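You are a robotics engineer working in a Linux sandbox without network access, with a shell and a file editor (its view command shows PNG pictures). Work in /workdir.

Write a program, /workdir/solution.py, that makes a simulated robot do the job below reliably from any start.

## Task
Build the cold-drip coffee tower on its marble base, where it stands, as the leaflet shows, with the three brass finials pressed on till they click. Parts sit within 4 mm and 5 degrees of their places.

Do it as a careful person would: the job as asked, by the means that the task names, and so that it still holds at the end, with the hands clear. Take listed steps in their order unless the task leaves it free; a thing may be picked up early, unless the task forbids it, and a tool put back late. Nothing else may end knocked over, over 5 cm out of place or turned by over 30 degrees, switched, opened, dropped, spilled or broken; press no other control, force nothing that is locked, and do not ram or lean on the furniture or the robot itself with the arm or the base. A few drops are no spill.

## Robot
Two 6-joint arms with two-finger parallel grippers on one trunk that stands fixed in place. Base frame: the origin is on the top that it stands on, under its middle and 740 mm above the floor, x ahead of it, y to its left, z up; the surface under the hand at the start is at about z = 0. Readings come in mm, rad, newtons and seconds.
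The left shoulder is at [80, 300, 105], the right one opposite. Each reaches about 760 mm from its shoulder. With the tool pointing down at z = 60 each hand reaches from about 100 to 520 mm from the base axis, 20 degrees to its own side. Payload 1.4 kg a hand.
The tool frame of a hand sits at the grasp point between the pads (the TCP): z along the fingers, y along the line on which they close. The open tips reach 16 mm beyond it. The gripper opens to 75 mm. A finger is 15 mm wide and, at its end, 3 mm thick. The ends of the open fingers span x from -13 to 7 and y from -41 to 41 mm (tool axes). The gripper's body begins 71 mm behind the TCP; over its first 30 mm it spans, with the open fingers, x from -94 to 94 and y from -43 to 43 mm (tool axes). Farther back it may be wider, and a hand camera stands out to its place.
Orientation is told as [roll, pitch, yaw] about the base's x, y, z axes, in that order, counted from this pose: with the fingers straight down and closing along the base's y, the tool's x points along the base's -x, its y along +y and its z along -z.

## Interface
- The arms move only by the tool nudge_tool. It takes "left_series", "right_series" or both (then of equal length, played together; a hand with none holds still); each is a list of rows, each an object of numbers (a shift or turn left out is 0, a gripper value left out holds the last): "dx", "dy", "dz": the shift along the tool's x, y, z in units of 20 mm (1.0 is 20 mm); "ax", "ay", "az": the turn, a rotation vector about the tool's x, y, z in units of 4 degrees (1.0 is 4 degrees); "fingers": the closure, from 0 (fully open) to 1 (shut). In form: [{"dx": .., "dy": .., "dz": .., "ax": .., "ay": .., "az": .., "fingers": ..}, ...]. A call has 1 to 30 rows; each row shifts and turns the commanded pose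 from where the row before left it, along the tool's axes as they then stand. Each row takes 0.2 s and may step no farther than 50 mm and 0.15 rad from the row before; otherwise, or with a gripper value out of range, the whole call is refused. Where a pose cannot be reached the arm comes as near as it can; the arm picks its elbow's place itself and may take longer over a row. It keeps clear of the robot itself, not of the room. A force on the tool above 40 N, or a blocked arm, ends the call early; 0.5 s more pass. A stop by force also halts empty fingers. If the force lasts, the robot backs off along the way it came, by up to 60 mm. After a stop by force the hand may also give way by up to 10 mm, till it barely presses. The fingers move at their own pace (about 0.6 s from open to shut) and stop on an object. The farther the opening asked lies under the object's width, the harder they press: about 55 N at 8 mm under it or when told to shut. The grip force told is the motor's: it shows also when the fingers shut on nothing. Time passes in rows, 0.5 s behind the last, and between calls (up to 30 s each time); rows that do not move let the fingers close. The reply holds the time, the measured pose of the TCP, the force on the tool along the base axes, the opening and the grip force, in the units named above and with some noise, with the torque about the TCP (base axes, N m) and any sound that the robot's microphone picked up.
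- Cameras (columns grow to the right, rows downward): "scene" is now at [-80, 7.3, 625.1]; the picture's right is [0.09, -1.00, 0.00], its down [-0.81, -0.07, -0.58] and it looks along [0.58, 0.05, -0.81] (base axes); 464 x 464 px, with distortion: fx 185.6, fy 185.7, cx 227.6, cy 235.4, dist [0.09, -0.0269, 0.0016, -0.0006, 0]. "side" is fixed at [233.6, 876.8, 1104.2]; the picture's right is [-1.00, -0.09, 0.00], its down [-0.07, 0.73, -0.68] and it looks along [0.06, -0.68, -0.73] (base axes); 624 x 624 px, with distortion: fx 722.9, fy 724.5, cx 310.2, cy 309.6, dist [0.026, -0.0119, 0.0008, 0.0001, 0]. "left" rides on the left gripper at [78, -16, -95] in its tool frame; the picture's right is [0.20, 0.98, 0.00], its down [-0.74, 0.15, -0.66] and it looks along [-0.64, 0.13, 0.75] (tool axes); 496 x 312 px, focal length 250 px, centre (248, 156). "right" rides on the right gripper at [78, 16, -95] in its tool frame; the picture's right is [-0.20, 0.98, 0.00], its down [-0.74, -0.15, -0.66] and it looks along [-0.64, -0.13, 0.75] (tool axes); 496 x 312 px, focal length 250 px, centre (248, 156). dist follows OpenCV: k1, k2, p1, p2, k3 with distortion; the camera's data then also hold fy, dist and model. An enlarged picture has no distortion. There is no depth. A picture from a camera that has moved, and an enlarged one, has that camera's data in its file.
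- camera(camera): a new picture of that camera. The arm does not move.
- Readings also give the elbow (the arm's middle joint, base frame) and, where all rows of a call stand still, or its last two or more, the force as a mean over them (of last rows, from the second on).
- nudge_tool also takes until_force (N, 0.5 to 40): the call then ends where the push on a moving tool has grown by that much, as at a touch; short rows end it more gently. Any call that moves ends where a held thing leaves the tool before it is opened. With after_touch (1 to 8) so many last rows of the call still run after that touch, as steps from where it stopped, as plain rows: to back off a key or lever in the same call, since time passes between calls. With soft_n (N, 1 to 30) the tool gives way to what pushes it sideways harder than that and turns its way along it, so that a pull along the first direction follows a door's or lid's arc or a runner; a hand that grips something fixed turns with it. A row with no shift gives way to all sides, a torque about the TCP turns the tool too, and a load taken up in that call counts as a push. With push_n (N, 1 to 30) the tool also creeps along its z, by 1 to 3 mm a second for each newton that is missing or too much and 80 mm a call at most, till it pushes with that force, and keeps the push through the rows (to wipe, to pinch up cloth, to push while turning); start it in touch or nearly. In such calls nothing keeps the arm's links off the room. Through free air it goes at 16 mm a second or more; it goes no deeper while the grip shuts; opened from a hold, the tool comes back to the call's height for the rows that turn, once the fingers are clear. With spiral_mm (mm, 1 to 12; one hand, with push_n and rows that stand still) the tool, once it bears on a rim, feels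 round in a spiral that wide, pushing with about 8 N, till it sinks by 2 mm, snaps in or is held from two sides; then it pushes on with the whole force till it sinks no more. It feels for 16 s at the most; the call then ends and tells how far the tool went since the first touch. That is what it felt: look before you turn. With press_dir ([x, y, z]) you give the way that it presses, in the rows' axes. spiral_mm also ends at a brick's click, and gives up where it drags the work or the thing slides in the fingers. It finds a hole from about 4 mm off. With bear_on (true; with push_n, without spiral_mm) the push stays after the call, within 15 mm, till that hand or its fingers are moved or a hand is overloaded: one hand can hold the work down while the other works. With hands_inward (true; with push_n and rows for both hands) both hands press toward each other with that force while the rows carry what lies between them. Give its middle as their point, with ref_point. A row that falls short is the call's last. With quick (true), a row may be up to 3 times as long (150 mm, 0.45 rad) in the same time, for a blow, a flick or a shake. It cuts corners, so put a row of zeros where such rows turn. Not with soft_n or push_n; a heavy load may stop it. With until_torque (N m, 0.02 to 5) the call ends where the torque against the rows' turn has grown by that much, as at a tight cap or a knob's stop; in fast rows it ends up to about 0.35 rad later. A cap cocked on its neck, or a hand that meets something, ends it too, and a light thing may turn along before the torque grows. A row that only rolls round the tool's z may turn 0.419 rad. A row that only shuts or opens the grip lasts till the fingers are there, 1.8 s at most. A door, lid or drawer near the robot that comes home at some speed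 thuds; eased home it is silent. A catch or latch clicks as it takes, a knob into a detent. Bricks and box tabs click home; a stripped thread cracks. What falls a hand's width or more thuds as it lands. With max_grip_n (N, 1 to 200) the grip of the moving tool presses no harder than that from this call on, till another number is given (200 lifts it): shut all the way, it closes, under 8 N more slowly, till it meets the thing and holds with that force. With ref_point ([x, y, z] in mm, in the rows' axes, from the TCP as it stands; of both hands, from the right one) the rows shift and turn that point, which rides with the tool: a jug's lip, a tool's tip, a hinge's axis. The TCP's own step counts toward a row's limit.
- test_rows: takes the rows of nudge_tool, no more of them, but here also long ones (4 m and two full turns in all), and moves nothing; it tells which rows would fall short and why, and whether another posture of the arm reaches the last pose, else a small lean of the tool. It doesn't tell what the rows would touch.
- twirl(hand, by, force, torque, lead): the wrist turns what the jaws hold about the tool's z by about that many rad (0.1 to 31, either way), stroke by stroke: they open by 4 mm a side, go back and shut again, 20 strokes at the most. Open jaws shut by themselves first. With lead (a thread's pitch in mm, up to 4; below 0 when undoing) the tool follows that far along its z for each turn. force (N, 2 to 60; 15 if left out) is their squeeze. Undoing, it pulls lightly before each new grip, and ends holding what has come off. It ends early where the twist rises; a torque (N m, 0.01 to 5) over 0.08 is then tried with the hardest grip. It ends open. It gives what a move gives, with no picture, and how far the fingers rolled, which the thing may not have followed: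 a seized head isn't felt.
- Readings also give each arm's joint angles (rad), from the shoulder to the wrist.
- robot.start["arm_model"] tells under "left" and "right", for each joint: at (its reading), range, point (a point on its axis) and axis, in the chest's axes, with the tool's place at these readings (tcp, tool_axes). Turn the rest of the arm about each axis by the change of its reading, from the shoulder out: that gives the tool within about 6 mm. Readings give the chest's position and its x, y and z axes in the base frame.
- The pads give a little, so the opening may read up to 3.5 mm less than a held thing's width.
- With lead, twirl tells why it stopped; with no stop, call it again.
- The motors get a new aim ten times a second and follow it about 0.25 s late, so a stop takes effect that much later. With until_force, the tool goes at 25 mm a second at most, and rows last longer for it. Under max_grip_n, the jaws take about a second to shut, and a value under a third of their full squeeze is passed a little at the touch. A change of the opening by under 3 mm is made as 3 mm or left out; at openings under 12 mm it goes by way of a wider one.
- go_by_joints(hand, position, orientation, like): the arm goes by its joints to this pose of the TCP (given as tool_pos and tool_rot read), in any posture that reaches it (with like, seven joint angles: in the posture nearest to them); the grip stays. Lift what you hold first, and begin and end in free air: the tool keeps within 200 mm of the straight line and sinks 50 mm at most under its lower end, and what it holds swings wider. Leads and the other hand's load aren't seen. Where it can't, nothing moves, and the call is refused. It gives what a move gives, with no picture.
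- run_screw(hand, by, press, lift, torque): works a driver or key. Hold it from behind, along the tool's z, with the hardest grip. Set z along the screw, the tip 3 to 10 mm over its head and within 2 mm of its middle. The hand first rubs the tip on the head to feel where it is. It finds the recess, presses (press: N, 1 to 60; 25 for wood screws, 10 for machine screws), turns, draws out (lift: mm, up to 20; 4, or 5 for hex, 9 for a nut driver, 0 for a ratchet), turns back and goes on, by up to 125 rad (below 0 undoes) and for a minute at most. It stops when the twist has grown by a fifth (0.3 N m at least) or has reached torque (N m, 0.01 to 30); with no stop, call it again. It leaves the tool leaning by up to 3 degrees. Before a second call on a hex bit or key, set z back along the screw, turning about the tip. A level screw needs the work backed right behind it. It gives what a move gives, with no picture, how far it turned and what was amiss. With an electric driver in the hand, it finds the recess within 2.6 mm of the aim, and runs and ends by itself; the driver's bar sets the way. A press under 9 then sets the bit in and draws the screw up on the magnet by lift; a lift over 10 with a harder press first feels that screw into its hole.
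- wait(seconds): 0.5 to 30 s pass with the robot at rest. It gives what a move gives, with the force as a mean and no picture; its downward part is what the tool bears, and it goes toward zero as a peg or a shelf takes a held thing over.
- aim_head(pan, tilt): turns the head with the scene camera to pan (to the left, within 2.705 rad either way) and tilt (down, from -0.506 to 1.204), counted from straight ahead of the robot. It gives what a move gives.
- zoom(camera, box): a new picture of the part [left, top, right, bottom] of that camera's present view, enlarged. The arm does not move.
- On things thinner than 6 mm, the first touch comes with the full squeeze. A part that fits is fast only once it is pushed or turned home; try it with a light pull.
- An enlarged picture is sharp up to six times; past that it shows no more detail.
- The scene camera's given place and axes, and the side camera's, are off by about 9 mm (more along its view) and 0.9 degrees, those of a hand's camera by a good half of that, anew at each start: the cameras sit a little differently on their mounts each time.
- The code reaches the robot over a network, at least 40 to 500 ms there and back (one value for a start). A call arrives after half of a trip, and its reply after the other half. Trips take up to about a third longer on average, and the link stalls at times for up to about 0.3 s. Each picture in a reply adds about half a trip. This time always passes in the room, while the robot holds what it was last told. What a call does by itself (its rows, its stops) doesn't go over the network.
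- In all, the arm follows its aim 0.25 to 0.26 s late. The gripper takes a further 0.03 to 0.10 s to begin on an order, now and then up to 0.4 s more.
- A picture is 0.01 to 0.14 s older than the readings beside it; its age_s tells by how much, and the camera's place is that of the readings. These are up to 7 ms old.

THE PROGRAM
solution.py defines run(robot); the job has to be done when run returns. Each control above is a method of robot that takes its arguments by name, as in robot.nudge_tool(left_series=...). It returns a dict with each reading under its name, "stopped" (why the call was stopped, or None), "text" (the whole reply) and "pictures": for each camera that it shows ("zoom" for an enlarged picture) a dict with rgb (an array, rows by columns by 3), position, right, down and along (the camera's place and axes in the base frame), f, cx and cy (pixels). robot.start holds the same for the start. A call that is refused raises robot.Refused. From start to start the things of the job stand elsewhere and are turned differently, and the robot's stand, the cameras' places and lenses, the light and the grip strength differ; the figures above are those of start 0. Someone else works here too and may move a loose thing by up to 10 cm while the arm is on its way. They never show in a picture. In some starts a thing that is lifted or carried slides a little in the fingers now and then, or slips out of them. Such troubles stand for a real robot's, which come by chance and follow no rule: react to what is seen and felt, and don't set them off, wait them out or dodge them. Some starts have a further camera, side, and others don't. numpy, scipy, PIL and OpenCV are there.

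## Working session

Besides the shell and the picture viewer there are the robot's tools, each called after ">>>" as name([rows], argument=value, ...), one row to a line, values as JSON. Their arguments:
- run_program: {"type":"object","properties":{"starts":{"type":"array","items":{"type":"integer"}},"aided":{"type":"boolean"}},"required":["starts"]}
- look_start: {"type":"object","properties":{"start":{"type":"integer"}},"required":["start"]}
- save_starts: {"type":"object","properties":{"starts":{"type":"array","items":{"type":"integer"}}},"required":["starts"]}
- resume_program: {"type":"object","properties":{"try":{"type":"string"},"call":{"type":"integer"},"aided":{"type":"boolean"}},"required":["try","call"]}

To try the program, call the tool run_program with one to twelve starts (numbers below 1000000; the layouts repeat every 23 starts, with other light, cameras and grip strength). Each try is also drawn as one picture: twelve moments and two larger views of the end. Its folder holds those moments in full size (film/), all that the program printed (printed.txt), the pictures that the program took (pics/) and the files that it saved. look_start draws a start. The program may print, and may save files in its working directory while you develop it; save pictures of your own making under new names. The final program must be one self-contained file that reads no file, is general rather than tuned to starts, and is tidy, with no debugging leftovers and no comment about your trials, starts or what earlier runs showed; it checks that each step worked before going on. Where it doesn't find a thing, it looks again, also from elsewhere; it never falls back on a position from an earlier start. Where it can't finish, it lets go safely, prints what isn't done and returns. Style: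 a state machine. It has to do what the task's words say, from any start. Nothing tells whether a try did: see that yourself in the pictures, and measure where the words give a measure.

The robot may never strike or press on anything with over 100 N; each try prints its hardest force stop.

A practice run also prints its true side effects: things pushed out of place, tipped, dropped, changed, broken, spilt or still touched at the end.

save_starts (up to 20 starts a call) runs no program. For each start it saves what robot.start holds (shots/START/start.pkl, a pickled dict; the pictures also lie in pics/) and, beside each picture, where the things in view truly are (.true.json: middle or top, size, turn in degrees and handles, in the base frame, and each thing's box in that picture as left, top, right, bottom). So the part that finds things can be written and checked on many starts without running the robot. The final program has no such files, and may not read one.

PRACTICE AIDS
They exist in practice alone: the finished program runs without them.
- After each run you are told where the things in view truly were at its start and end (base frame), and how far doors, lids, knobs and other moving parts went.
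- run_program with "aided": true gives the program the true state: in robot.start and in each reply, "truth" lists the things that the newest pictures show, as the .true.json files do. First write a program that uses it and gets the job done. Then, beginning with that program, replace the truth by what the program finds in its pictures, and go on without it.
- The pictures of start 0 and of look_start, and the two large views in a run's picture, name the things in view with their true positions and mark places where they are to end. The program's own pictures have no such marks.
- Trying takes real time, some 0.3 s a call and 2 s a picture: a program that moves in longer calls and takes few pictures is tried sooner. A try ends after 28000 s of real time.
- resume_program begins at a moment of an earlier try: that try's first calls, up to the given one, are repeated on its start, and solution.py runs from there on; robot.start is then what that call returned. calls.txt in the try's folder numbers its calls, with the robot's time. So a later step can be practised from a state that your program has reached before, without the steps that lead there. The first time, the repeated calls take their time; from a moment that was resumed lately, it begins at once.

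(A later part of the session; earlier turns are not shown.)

View /workdir/v/m1.png

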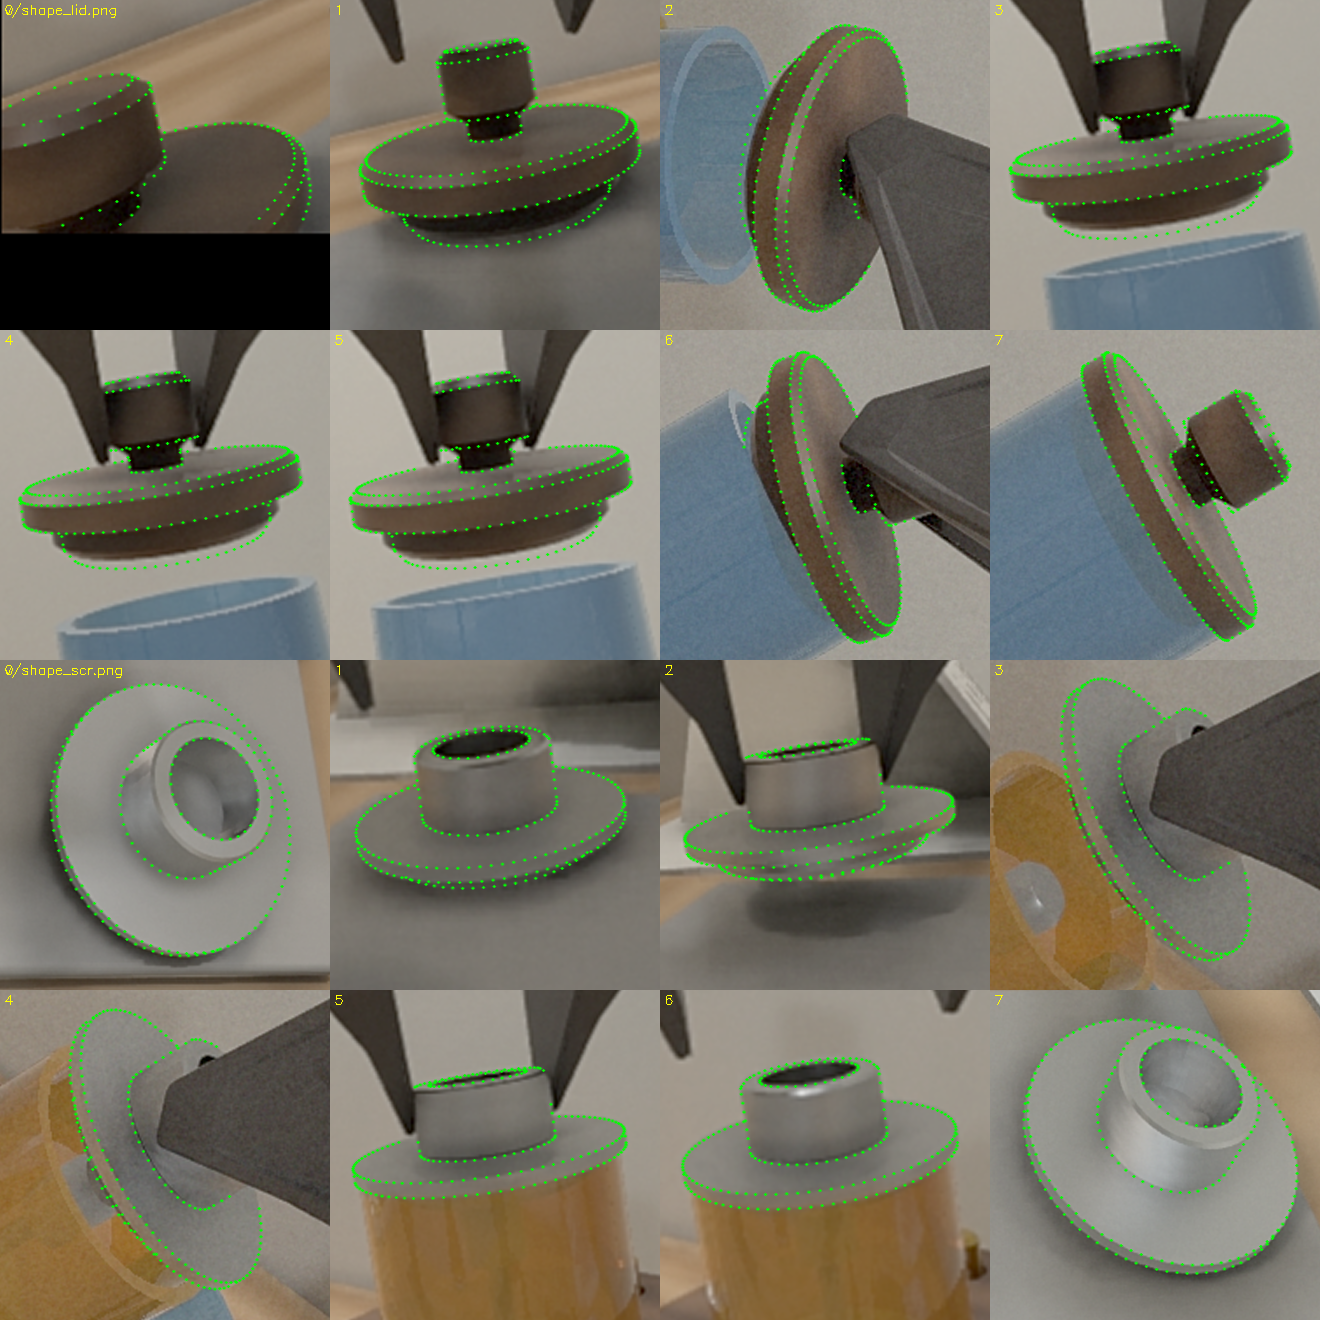

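```bash
cd /workdir; ls; wc -l src/*; cat build.sh
```

```text
_all.py
arm0.py
ba.py
ba0.pkl
ba1.pkl
ba2.pkl
build.sh
cal.pkl
close2.pkl
crop.py
dbg.py
dev.py
exp1.py
kin.py
lg.sh
lib.py
mont.py
old
pics
plot.py
runs
shape.py
shots
solution.py
src
start0
survey.py
survey2.py
t1.py
t10.py
t11.py
t12.py
t13.py
t14.py
t15.py
t16.py
t17.py
t18.py
t2.py
t20.py
t21.py
t22.py
t3.py
t4.py
t5.py
t6.py
t7.py
t8.py
t9.py
v
vis.py
x1.py
x2.py
xarm.py
   120 src/a_geometry.py
   248 src/b_shapes.py
   176 src/c_arm.py
   162 src/d_view.py
   221 src/e_world.py
   170 src/g_paths.py
   197 src/gs_search.py
   138 src/h_hands.py
   212 src/i_grasps.py
   143 src/j_eyes.py
   395 src/k_job.py
  2182 total
#!/bin/bash
# build.sh dev [state.pkl] [exp.py] | final
cd /workdir
if [ "$1" = dev ]; then (cat src/*.py dbg.py $3; echo "RESUME = '$2'") > solution.py
else cat src/*.py | grep -v '#dbg$' > solution.py; fi
python -c "import ast;ast.parse(open('/workdir/solution.py').read())"; wc -l solution.py
```

```bash
cd /workdir; cat src/a_geometry.py src/b_shapes.py src/c_arm.py
```

```text
"""Builds the cold-drip coffee tower on its marble base.

Every part is a solid of revolution, so one edge model serves to find it, to measure it and to keep clear of it.
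A Kalman filter holds the places of the parts together with the errors of the arms and of their cameras; each
picture of the hand cameras corrects it. A state machine (class Job) takes the leaflet's steps one by one.
Lengths are in mm, angles in rad, forces in N; poses are 4 x 4 matrices in the base frame.
"""
import math
from copy import copy
from dataclasses import dataclass, field, replace
from enum import Enum, auto

import cv2
import numpy as np
from scipy.linalg import block_diag
from scipy.sparse.csgraph import dijkstra
from scipy.spatial.transform import Rotation

# ---------------------------------------------------------------------------------------------------- geometry

DEG = math.pi / 180
UP = np.array([0.0, 0.0, 1.0])
LEVEL = np.eye(3)
CHANCE = np.random.default_rng(0)
DOWNWARD = np.diag([-1.0, 1.0, -1.0])


def norm(v):
    return np.linalg.norm(v, axis=-1)


def unit(v):
    v = np.asarray(v, float)
    return v / np.maximum(norm(v), 1e-12)[..., None]


def angle_between(a, b):
    return np.arccos(np.clip(np.sum(unit(a) * unit(b), -1), -1, 1))


def grid(*axes):
    """All combinations of the given values, as one flat array for each axis."""
    return [a.ravel() for a in np.meshgrid(*axes, indexing='ij')]


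def turn(axis, angle):
    """Rotation matrices about the x, y or z axis (0, 1, 2)."""
    angle = np.asarray(angle, float)
    R = np.zeros(angle.shape + (3, 3))
    i, j = (axis + 1) % 3, (axis + 2) % 3
    R[..., axis, axis] = 1
    R[..., i, i] = R[..., j, j] = np.cos(angle)
    R[..., j, i] = np.sin(angle)
    R[..., i, j] = -np.sin(angle)
    return R


def rotation(vector):
    return Rotation.from_rotvec(np.array(vector, float)).as_matrix()


def alignment(a, b):
    """The smallest rotation that takes the direction a to the direction b."""
    return rotation(unit(np.cross(a, b) + [1e-9, 0, 0]) * angle_between(a, b)[..., None])


def pose(position=(0, 0, 0), R=LEVEL):
    position = np.asarray(position, float)
    T = np.zeros(np.broadcast_shapes(position.shape[:-1], R.shape[:-2]) + (4, 4))
    T[..., :3, :3], T[..., :3, 3], T[..., 3, 3] = R, position, 1
    return T


def inverse(T):
    R = T[..., :3, :3].swapaxes(-1, -2)
    return pose(-(R @ T[..., :3, 3:])[..., 0], R)


def apply(T, points):
    return points @ T[..., :3, :3].swapaxes(-1, -2) + T[..., None, :3, 3]


def along(T, height):
    """The point at this height on the z axis of a pose."""
    return T[..., :3, 3] + height * T[..., :3, 2]


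def shifted(T, shift):
    return pose(T[..., :3, 3] + shift, T[..., :3, :3])


def twist(T, x):
    """A pose shifted by x[:3] and turned by x[3:] about its own origin."""
    return pose(T[..., :3, 3] + x[..., :3], rotation(x[..., 3:6]) @ T[..., :3, :3])


def between(A, B):
    """The twist that takes the pose A to the pose B."""
    turned = Rotation.from_matrix(B[..., :3, :3] @ A[..., :3, :3].swapaxes(-1, -2)).as_rotvec()
    return np.concatenate([B[..., :3, 3] - A[..., :3, 3], turned], -1)


def motion(points, origin):
    """How points move with a twist about the origin: n x 3 x 6."""
    arm = np.cross(LEVEL, (points - origin)[:, None, :]).swapaxes(1, 2)
    return np.concatenate([np.broadcast_to(LEVEL, arm.shape), arm], 2)


def transfer(origin, point):
    """The matrix that restates a twist about the origin as a twist about the point."""
    return np.vstack([motion(point[None], origin)[0], np.eye(6)[3:]])


def spread(shift, tilt, rise=None, spin=None):
    """The covariance of a twist; rise and spin are its parts along and about z."""
    rise = shift if rise is None else rise
    spin = tilt if spin is None else spin
    return np.diag(np.square([shift, shift, rise, tilt, tilt, spin]))


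# ------------------------------------------------------------------------------------------------------ shapes

class Lathe:
    """A solid of revolution. Its profile (radius, height) runs from the foot outward, up and back in.

    marks are corners of the profile that show as a line though they are blunt, faint ones show no line;
    a clear solid hides nothing.
    """

    def __init__(self, profile, at=(0, 0), marks=(), faint=(), clear=False):
        self.profile = p = np.array(profile, float)
        self.at, self.marks, self.faint, self.clear = np.array([*at, 0.0]), marks, faint, clear
        steps = np.diff(p, axis=0)
        self.length = norm(steps)
        self.normal = n = steps[:, ::-1] * [1, -1] / self.length[:, None]
        mitre = (n[:-1] + n[1:]) / np.maximum(1 + np.sum(n[:-1] * n[1:], 1), 0.5)[:, None]
        self.core = p - 0.25 * np.vstack([n[:1], mitre, n[-1:]])
        self.core[p[:, 0] == 0, 0] = 0
        self.centre = self.at + UP * (p[:, 1].min() + p[:, 1].max()) / 2
        self.reach = math.hypot(p[:, 0].max(), np.ptp(p[:, 1]) / 2)

    def edges(self, eye, pitch):
        """Points on the lines that show from the eye, pitch rad apart; rows hold a point and its tangent."""
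        gap = pitch * max(norm(eye - self.centre), 60)
        rows = [self.flanks(eye - self.at, i, gap) for i in range(len(self.length))]
        rows += [self.circle(eye - self.at, i, gap) for i in range(1, len(self.length))]
        return np.vstack(rows) + np.r_[self.at, 0, 0, 0]

    def flanks(self, eye, i, gap):
        (r0, z0), (r1, z1), (outward, upward) = self.profile[i], self.profile[i + 1], self.normal[i]
        count = round(self.length[i] / gap)
        grazing = (outward * r0 + upward * (z0 - eye[2])) / (outward * norm(eye[:2]) + 1e-9)
        if outward < 0.05 or abs(grazing) >= 1 or not count:
            return np.zeros((0, 6))
        side, s = grid([1, -1], (np.arange(count) + 0.5) / count)
        a = math.atan2(eye[1], eye[0]) + side * math.acos(grazing)
        radial = np.c_[np.cos(a), np.sin(a), 0 * a]
        run = (r1 - r0) * radial + (z1 - z0) * UP
        return np.c_[r0 * radial + z0 * UP + s[:, None] * run, unit(run)]

    def circle(self, eye, i, gap):
        (r, z), before, after = self.profile[i], self.normal[i - 1], self.normal[i]
        if r == 0 or i in self.faint:
            return np.zeros((0, 6))
        count = max(8, int(2 * math.pi * r / gap))
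        a = (np.arange(count) + 0.5) * 2 * math.pi / count
        facing = [n[0] * (norm(eye[:2]) * np.cos(a) - r) + n[1] * (eye[2] - z) > 0 for n in (before, after)]
        convex = before[0] * after[1] - before[1] * after[0] > 1e-3
        sharp = before @ after < 0.55 or i in self.marks
        shows = (facing[0] != facing[1]) & convex | (facing[0] & facing[1] | self.clear) & sharp
        a = a[shows] + math.atan2(eye[1], eye[0])
        return np.c_[r * np.cos(a), r * np.sin(a), 0 * a + z, -np.sin(a), np.cos(a), 0 * a]

    def hides(self, eye, points):
        """Which of the points lie behind the solid."""
        rays, centre = points - eye, self.centre - eye
        nearest = np.clip(rays @ centre / np.sum(rays * rays, 1), 0, 1)
        hidden = norm(rays * nearest[:, None] - centre) < self.reach
        if self.clear or not hidden.any():
            return np.zeros(len(points), bool)
        (ex, ey, ez), (dx, dy, dz) = eye - self.at, rays[hidden].T[:, :, None]
        (r0, z0), (widen, rise) = self.core[:-1].T, np.diff(self.core, axis=0).T
        with np.errstate(invalid='ignore', divide='ignore'):
            r, dr = r0 + widen / rise * (ez - z0), widen / rise * dz
            a, b, c = dx * dx + dy * dy - dr * dr, ex * dx + ey * dy - r * dr, ex * ex + ey * ey - r * r
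            t = (np.multiply.outer([1, -1], np.sqrt(b * b - a * c)) - b) / a
            cone = ((t > 0) & (t < 1) & (np.abs((ez + t * dz - z0) / rise - 0.5) <= 0.5)).any(0)
            t = (z0 + rise / 2 - ez) / dz
            disc = (t > 0) & (t < 1) & (np.abs((np.hypot(ex + t * dx, ey + t * dy) - r0) / widen - 0.5) <= 0.5)
        hidden[hidden] = np.where(np.abs(rise) < 0.3, disc, cone).any(1)
        return hidden


class Wire:
    """A chain of straight edges."""

    def __init__(self, corners):
        self.corners = np.array(corners, float)

    def edges(self, eye, pitch):
        rows = []
        for a, b in zip(self.corners[:-1], self.corners[1:]):
            count = max(1, int(norm(b - a) / (pitch * norm((a + b) / 2 - eye))))
            s = (np.arange(count) + 0.5) / count
            rows.append(np.c_[a + s[:, None] * (b - a), np.tile(unit(b - a), (count, 1))])
        return np.vstack(rows)

    @staticmethod
    def hides(eye, points):
        return np.zeros(len(points), bool)


class Slab(Wire):
    """A rectangular plate whose top lies at z = 0."""

    def __init__(self, near, far, half_width, thickness):
        super().__init__([(x, y * half_width, 0) for x, y in ((near, 1), (near, -1), (far, -1), (far, 1), (near, 1))])
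        self.thickness = thickness

    def edges(self, eye, pitch):
        top = super().edges(eye, pitch)
        faces_eye = np.sum(np.cross(top[:, 3:], UP) * (eye - top[:, :3]), 1) > 0
        return np.vstack([top, top[faces_eye] - [0, 0, self.thickness, 0, 0, 0]])


class Placed:
    """A shape at a pose."""

    def __init__(self, shape, T):
        self.shape, self.pose, self.inverse = shape, T, inverse(T)

    def edges(self, eye, pitch):
        rows = self.shape.edges(apply(self.inverse, eye[None])[0], pitch)
        return np.c_[apply(self.pose, rows[:, :3]), rows[:, 3:] @ self.inverse[:3, :3]]

    def hides(self, eye, points):
        return self.shape.hides(apply(self.inverse, eye[None])[0], apply(self.inverse, points))


@dataclass(eq=False)
class Kind:
    """A kind of thing, in its own frame: z runs up its axis from the foot.

    shape is what the cameras see; tubes (inner radius, outer radius, bottom, top, x, y) are the room that it takes;
    coat (material, radius, bottom, top) is a cylinder that shows its colour; spins are its distinct turns about z.
    """
    name: str
    shape: list
    tubes: list = ()
    coat: tuple = None
    spins: tuple = (0,)

    def __post_init__(self):
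        self.tubes = np.array([(*tube, 0, 0)[:6] for tube in self.tubes], float).reshape(-1, 6)
        self.height = self.tubes[:, 3].max(initial=0)
        self.radius = self.tubes[:, 1].max(initial=0)

    def edges(self, eye, pitch):
        return np.vstack([piece.edges(eye, pitch) for piece in self.shape])

    def hides(self, eye, points):
        return np.any([piece.hides(eye, points) for piece in self.shape], 0)

    def spheres(self):
        """Spheres (x, y, z, radius) that trace the thing's outside."""
        rows = []
        for inner, outer, bottom, top, x, y in self.tubes:
            size = min(outer, (top - bottom) / 2, 10)
            for ring in np.arange(outer - size, inner - size, -22).clip(0):
                count = 1 + int(2 * math.pi * ring / 17)
                a, z = grid(np.arange(count) * 2 * math.pi / count,
                            np.linspace(bottom + size, top - size, 1 + math.ceil((top - bottom - 2 * size) / 16)))
                rows.append(np.c_[x + ring * np.cos(a), y + ring * np.sin(a), z, 0 * z + size])
        return np.vstack(rows)

    def coat_points(self):
        _, radius, bottom, top = self.coat
        a = np.arange(13) * 2 * math.pi * 5 / 13
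        return np.c_[radius * np.cos(a), radius * np.sin(a), np.linspace(bottom, top, 13)]

    def foot_height(self, tilt):
        """How high its foot is over the floor when it is tilted by so much."""
        corners = np.vstack([self.tubes[:, [1, 2]], self.tubes[:, [1, 3]]])
        return (np.stack([np.sin(tilt), -np.cos(tilt)], -1) @ corners.T).max(-1)

    def resting(self, tilt, heading):
        """Its poses at these tilts toward these headings, with its middle over the origin and touching z = 0."""
        R = turn(2, heading) @ turn(1, tilt)
        return pose(-self.height / 2 * R[..., 2] * [1, 1, 0] + self.foot_height(tilt)[..., None] * UP, R)

    def stances(self, headings):
        """The poses in which it stays standing or, toward so many headings, lying."""
        if len(self.spins) > 1:
            return self.resting(np.zeros(len(self.spins)), np.array(self.spins))
        tilts = np.arange(181) * DEG
        middle = np.pad(self.foot_height(tilts) + np.cos(tilts) * self.height / 2, 1, 'reflect')
        steady = tilts[(middle[1:-1] < middle[:-2]) & (middle[1:-1] < middle[2:])]
        tilt, heading = grid(steady, np.arange(headings) * 2 * math.pi / headings)
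        distinct = (np.sin(tilt) > 0.1) | (heading == 0)
        return self.resting(tilt[distinct], heading[distinct])


PINS = [(62 * math.cos(a), 62 * math.sin(a)) for a in (0, 120 * DEG, 240 * DEG)]
MAT_TOP = 8
BASE_TOP = 20
SHELF_TOP = 10
PIN_LENGTH = 21
STEP = 32


def post(name, shoulder, wood):
    top = shoulder + PIN_LENGTH
    profile = [(0, 0), (8.4, 0), (9.1, 0.7), (9.1, 14), (9.3, 14.2), (9.3, shoulder), (4.75, shoulder),
               (4.75, top - 1.2), (3.55, top), (0, top)]
    return Kind(name, [Lathe(profile, marks=(3,), faint=(4,))], [(0, 9.3, 0, shoulder), (0, 4.75, shoulder, top)],
                (wood, 0, 18, shoulder - 4))


def vessel(name, top, glass):
    profile = [(0, 0), (3.2, 0), (3.2, 11), (21.3, 22), (21.3, STEP), (28, STEP), (28, top), (25, top), (25, STEP + 3),
               (0, STEP + 3)]
    return Kind(name, [Lathe(profile, faint=(2, 8))], [(25, 28, STEP, top), (0, 21.3, 19, STEP + 3), (0, 6, 0, 19)],
                (glass, 17, 45, top - 8))


THIRD_TURN = tuple(np.arange(-56, 60, 8) * DEG)
HOLDERS = [(78, 255), (78, -160)]
HOLDER_TOP = 37
STANDS = [(-70, 272), (-70, -272)]
BASE = Kind('marble base',
            [Lathe([(0, 0), (85, 0), (85, 18), (83, 20), (0, 20)], marks=(2,)),
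             Lathe([(36.5, 20), (41.5, 20), (41.5, 22.5), (36.5, 22.5), (36.5, 20.01)])]
            + [Lathe([(0, 20), (4.75, 20), (4.75, 29.8), (3.55, 31), (0, 31)], at=pin) for pin in PINS],
            [(0, 85, 0, 20)] + [(0, 4.75, 20, 31, *pin) for pin in PINS], spins=THIRD_TURN)
BARE_BASE = Kind('marble base', BASE.shape[:2], BASE.tubes[:1], ('white', 55, 19, 21), THIRD_TURN)
MAT = Kind('mat',
           [Slab(-146, 124, 372, MAT_TOP)]
           + [Lathe([(22.5, 0), (27, 0), (27, HOLDER_TOP), (22.5, HOLDER_TOP), (22.5, 0.01)], at=at) for at in HOLDERS],
           [(22.5, 27, 0, HOLDER_TOP, *at) for at in HOLDERS] + [(30, 55, 0, 12, *at) for at in STANDS])
CARAFE = Kind('carafe',
              [Lathe([(0, 0), (35.5, 0), (35.5, 50.5), (24.2, 69), (24.2, 92), (22, 92), (22, 89)], clear=True),
               Lathe([(24.2, 72.3), (26.3, 72.3), (26.3, 85.7), (24.2, 85.7), (24.2, 72.31)])],
              [(0, 36, 0, 54), (0, 31, 54, 64), (0, 26.3, 64, 92)], ('cork', 25, 78, 80))
LONG_POST = post('long post', 120, 'oak')
SHORT_POST = post('short post', 105, 'walnut')
SHELF = Kind('shelf',
             [Lathe([(22, 0), (76, 0), (76, 10), (22, 10), (22, 0.01)])]
             + [Lathe([(6.4, 10), (5.4, 10), (5.4, 9)], at=pin, clear=True) for pin in PINS],
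             [(22, 76, 0, 10)], ('walnut', 66, 6, 8), THIRD_TURN)
CUP = vessel('brew cup', 90, 'amber')
TANK = vessel('water tank', 109, 'blue')
FILTER = Kind('filter disc',
              [Lathe([(0, 0), (23.5, 0), (23.5, 3.5), (2.4, 3.5), (2.4, 31), (7, 31), (7, 46), (5, 48), (0, 48)])],
              [(0, 23.5, 0, 4), (0, 2.4, 4, 31), (0, 7, 31, 48)], ('white', 16, 2, 3))
SCREEN = Kind('drip screen',
              [Lathe([(0, 0), (23.5, 0), (23.5, 5), (29.5, 5), (29.5, 8), (15, 8), (15, 21), (14, 22), (11, 22),
                      (11, 8), (0, 8)], faint=(9,))],
              [(0, 23.5, 0, 5), (0, 29.5, 5, 8), (0, 15, 8, 22)], ('steel', 17, 7, 12))
LID = Kind('lid',
           [Lathe([(0, 0), (23.5, 0), (23.5, 7), (29.5, 7), (29.5, 13.5), (28, 15), (5.5, 15), (5.5, 20), (8, 20),
                   (9.5, 21.5), (9.5, 31.5), (8, 33), (0, 33)], marks=(5, 11))],
           [(0, 23.5, 0, 7), (0, 29.5, 7, 15), (0, 9.5, 15, 33)], ('walnut', 20, 10, 14))
FINIAL = Kind('finial',
              [Lathe([(0, 11), (5.25, 11), (5.25, 0), (8.7, 0), (9.5, 0.8), (9.5, 11.5), (11.05, 15.5), (10.7, 21.5),
                      (7.4, 25.3), (0, 26.5)], marks=(4, 5), faint=(1,))],
              [(0, 9.5, 0, 12), (0, 11, 12, 22), (0, 7.5, 22, 26.5)], ('brass', 4, 5, 21))


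# -------------------------------------------------------------------------------------------------------- arms

SHOULDER_OUT, SHOULDER_UP, UPPER_ARM, FOREARM, FOREARM_BEND, WRIST_LINK = 20, 105, 264, 252.24, 0.2402, 74
TOOL_OFFSET = np.array([44, 0, 166.3])
JOINT_LOW = np.array([-1.9, -1.536, 0.3, -1.536, -1.536, -2.059])
JOINT_HIGH = np.array([1.9, 2.059, 3.054, 1.536, 1.536, 2.059])
JOINT_STIFFNESS = np.array([80, 80, 80, 10, 10, 10]) * 1000
FULL_OPENING = 75

FINGER_SPHERES = np.array([
    (5, 14, 2), (-5, 14, 2), (4.5, 8, 2.5), (-9, 8, 2.5), (4, 1, 3), (-5, 1, 3), (-14, 1, 3), (3, -8, 4), (-10, -8, 4),
    (-22, -8, 4), (2, -18, 6), (-14, -18, 6), (-29, -18, 6), (0, -31, 9), (-20, -31, 9), (-38, -31, 9), (-2, -46, 13),
    (-28, -46, 13), (-52, -46, 11), (-4, -61, 15), (-35, -61, 15), (-64, -61, 13), (-88, -63, 12)], float)
PALM_SPHERES = np.array([(x, y, -81, 14) for x in (-89, -68, -47, -26, -5) for y in (-32, -11, 11, 32)]
                        + [(-44, 0, z, 35) for z in (-112, -140, -170)], float)
FINGER_EDGE = np.array([(6.9, 27.2, -58), (7, 7.7, -10.5), (7, 2.95, 16), (7, 0.1, 16), (-6.1, 0.1, 16),
                        (-48.9, 2, -34.1)])
FINGER_PLANES = np.array([(1, 0, 0, 7.7), (0, 0, 1, 17), (0, 0, -1, 71), (-0.751, 0, 0.66, 17.5),
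                          (-0.34, 0, 0.94, 22), (0, -1, -0.04, -0.2), (0, 1, 0.33, 9.5)])
PALM_PLANES = np.array([(1, 0, 0, 9), (-1, 0, 0, 104), (0, 1, 0, 47), (0, -1, 0, 47), (0, 0, 1, -52), (0, 0, -1, 92)])


def chain(q):
    """Shoulder, elbow, wrist, the wrist link's frame and the tool's pose, seen from the arm's foot."""
    swivel = turn(2, q[..., 0])

    def link(length, pitch):
        return length * (np.sin(pitch)[..., None] * swivel[..., 0] + np.cos(pitch)[..., None] * UP)

    pitch = q[..., 1:4].sum(-1)
    shoulder = SHOULDER_OUT * swivel[..., 0] + SHOULDER_UP * UP
    elbow = shoulder + link(UPPER_ARM, q[..., 1])
    wrist = elbow + link(FOREARM, q[..., 1] + q[..., 2] - FOREARM_BEND)
    knuckle = pose(wrist + link(WRIST_LINK, pitch), swivel @ turn(1, pitch))
    return shoulder, elbow, wrist, knuckle, knuckle @ pose(R=turn(0, q[..., 4]) @ turn(2, q[..., 5])) @ pose(TOOL_OFFSET)


def unchain(T):
    """The joint angles for tool poses seen from the arm's foot; beyond reach the elbow is out of its range."""
    x, y, z = np.moveaxis(T[..., :3, 3] - T[..., :3, :3] @ TOOL_OFFSET, -1, 0)
    swivel = np.arctan2(y, x)
    R = turn(2, -swivel) @ T[..., :3, :3]
    pitch = (np.arctan2(R[..., 0, 2], R[..., 2, 2]) + math.pi / 2) % (2 * math.pi) - math.pi / 2
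    out = np.hypot(x, y) - SHOULDER_OUT - WRIST_LINK * np.sin(pitch)
    up = z - SHOULDER_UP - WRIST_LINK * np.cos(pitch)
    fold = np.arccos(np.clip((out ** 2 + up ** 2 - UPPER_ARM ** 2 - FOREARM ** 2) / (2 * UPPER_ARM * FOREARM), -1, 1))
    lean = np.arctan2(out, up) - np.arctan2(FOREARM * np.sin(fold), UPPER_ARM + FOREARM * np.cos(fold))
    return np.stack([swivel, lean, fold + FOREARM_BEND, pitch - lean - fold - FOREARM_BEND,
                     -np.arcsin(np.clip(R[..., 1, 2], -1, 1)), np.arctan2(R[..., 1, 0], R[..., 1, 1])], -1)


def slack(q):
    """How far joint angles keep from the nearest limit; an arm near full stretch counts as near a limit."""
    room = np.minimum(q - JOINT_LOW, JOINT_HIGH - q)
    return np.minimum(room.min(-1), 0.4 * (q[..., 2] - 0.45))


def weight_torques(q):
    """The torque (N m) of the arm's own weight about the shoulder, the elbow and the wrist's first two joints."""
    shoulder, elbow, wrist, knuckle, tool = chain(q)
    masses = [(1.2, (shoulder + elbow) / 2), (0.9, (elbow + wrist) / 2), (0.45, along(knuckle, -15)),
              (0.9, knuckle[..., :3, 3] + 54 * tool[..., :3, 2])]
    joints = [(shoulder, 1), (elbow, 1), (wrist, 1), (knuckle[..., :3, 3], 0)]
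    return np.stack([sum(np.sum(np.cross(centre - pivot, -9.81e-3 * mass * UP) * knuckle[..., :3, axis], -1)
                         for mass, centre in masses[i:]) for i, (pivot, axis) in enumerate(joints)], -1)


def inside_hull(planes, eye, points):
    """Whether the lines from the eye to the points cut the convex solid with normal . x <= offset for all planes."""
    room = planes[:, 3] - planes[:, :3] @ eye
    rate = (points - eye) @ planes[:, :3].T
    with np.errstate(divide='ignore', invalid='ignore'):
        t = room / rate
    return np.where(rate < 0, t, 0).max(1, initial=0) < np.where(rate >= 0, t, 1).min(1, initial=1)


class Arm:
    """One arm: its readings, and the errors that turn them into its true pose.

    The errors are the twist of its mount, the offsets of its joints, their give under the arm's weight and
    the play at the wrist, which changes with every move.
    """
    MOUNT, OFFSETS, GIVE, PLAY = slice(0, 6), slice(6, 12), slice(12, 16), slice(16, 22)
    USUAL_ERRORS = np.r_[0, 0, 0, 0, -0.8 * DEG, 0, np.zeros(6), np.array([0.05, 0.1, 0.2, 1]) * DEG, np.zeros(6)]
    ERROR_SIZES = np.r_[10, 4, 3, np.array([0.4, 0.5, 0.3, 0.5, 0.5, 0.5, 3, 3, 3, 0.05, 0.1, 0.25, 0.7]) * DEG,
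                        0.6, 0.6, 0.6, np.full(3, 0.18 * DEG)]

    def __init__(self, side):
        self.side = side
        self.sign = sign = 1 if side == 'left' else -1
        self.foot = pose((60, 300 * sign, 0))
        self.errors = self.USUAL_ERRORS.copy()
        axes = [(0.203 * sign, 0.9792, 0), (-0.7386, 0.1532 * sign, -0.6565), (-0.6428, 0.1332 * sign, 0.7543)]
        self.camera_mount = pose((78, -16 * sign, -95), Rotation.from_matrix(np.transpose(axes)).as_matrix())
        stick = np.linspace((-10, 0, -121, 11), (62, -13 * sign, -110, 11), 5)
        self.bulk = np.vstack([PALM_SPHERES, stick, (81, -16 * sign, -105, 21)])
        self.q = self.command = None
        self.opening, self.sag = FULL_OPENING, np.zeros(6)
        self.slots = self.camera = self.fingers = self.held = self.colour_cast = None

    def read(self, reply):
        turned = Rotation.from_euler('xyz', reply[f'{self.side}_tool_rot']).as_matrix()
        self.q = unchain(inverse(self.foot) @ pose(reply[f'{self.side}_tool_pos'], turned @ DOWNWARD))
        self.opening = reply[f'{self.side}_finger_gap']
        self.force = np.array(reply.get(f'{self.side}_mean force', reply[f'{self.side}_ft_force']), float)  #dbg

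    def nominal(self, q):
        return self.foot @ chain(q)[-1]

    def bends(self, q, errors):
        give = errors[..., self.GIVE] * weight_torques(q)
        return errors[..., self.OFFSETS] + np.pad(give, [(0, 0)] * (give.ndim - 1) + [(1, 1)])

    def frames(self, q, errors=None):
        """The arm's true mount and, seen from it, its chain at these readings."""
        errors = self.errors if errors is None else errors
        return twist(self.foot, errors[..., self.MOUNT]), chain(q + self.bends(q, errors))

    def tool(self, q=None, errors=None):
        """The true pose of the tool at these readings."""
        errors = self.errors if errors is None else errors
        mount, links = self.frames(self.q if q is None else q, errors)
        return twist(mount @ links[-1] @ pose(-TOOL_OFFSET), errors[..., self.PLAY]) @ pose(TOOL_OFFSET)

    def joints(self, T):
        """The readings at which the tool truly has these poses."""
        T = twist(T @ pose(-TOOL_OFFSET), -self.errors[self.PLAY]) @ pose(TOOL_OFFSET)
        true = unchain(inverse(twist(self.foot, self.errors[self.MOUNT])) @ T)
        return true - self.bends(true - self.errors[self.OFFSETS], self.errors)

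    def lead_per_newton(self, q):
        """How far the command has to run ahead of the soft joints for the tool to push straight down with 1 N."""
        heights = self.nominal(q[..., None, :] + 1e-4 * np.eye(7, 6))[..., 2, 3]
        return (heights[..., 6:] - heights[..., :6]) / 1e-4 / JOINT_STIFFNESS

    def sensitivity(self):
        """The twist of the tool for each of the errors: 6 x 22."""
        nudges = np.diag(self.ERROR_SIZES * 1e-3)
        return between(self.tool(), self.tool(errors=self.errors + nudges)).T / (self.ERROR_SIZES * 1e-3)

    def hand_spheres(self, opening):
        """Spheres (x, y, z, radius) in the tool's frame that fill the hand and its camera."""
        x, z, radius = FINGER_SPHERES.T
        y = opening / 2 + 0.03 * (16 - z) + radius
        return np.vstack([np.c_[x, y, z, radius], np.c_[x, -y, z, radius], self.bulk])

    def link_spheres(self, q):
        """Centres and radii of spheres that fill the wrist, the forearm and, the last six, the upper arm."""
        mount, (shoulder, elbow, wrist, knuckle, _) = self.frames(q)
        s = np.linspace(0, 1, 6)[:, None]
        links = [a[..., None, :] * (1 - s) + b[..., None, :] * s for a, b in ((wrist, elbow), (elbow, shoulder))]
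        motors = apply(knuckle, np.array([(-62, 0, -14), (0, 0, -35)], float))
        return apply(mount, np.concatenate([motors] + links, -2)), np.r_[50, 42, np.full(6, 46), np.full(6, 40)]

    def hides(self, eye, points, own):
        """Which points the arm hides from the eye; own tells that the eye is the arm's own camera."""
        tool = self.tool()
        local_eye, local = apply(inverse(tool), eye[None])[0], apply(inverse(tool), points)
        hidden = inside_hull(PALM_PLANES, local_eye, local)
        for mirror in ([1, 1, 1], [1, -1, 1]):
            shift = [0, self.opening / 2, 0]
            hidden |= inside_hull(FINGER_PLANES, local_eye * mirror - shift, local * mirror - shift)
        if not own:
            centres, radii = self.link_spheres(self.q)
            centres, radii = np.vstack([centres, apply(tool, self.bulk[:, :3])]) - eye, np.r_[radii, self.bulk[:, 3]]
            rays = points - eye
            nearest = np.clip(rays @ centres.T / np.sum(rays * rays, 1)[:, None], 0, 1)
            hidden |= (norm(nearest[..., None] * rays[:, None] - centres) < radii).any(1)
        return hidden


def finger_kind(opening):
    edge = FINGER_EDGE + [0, opening / 2, 0]
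    return Kind('fingers', [Wire(edge), Wire(edge * [1, -1, 1])])
```

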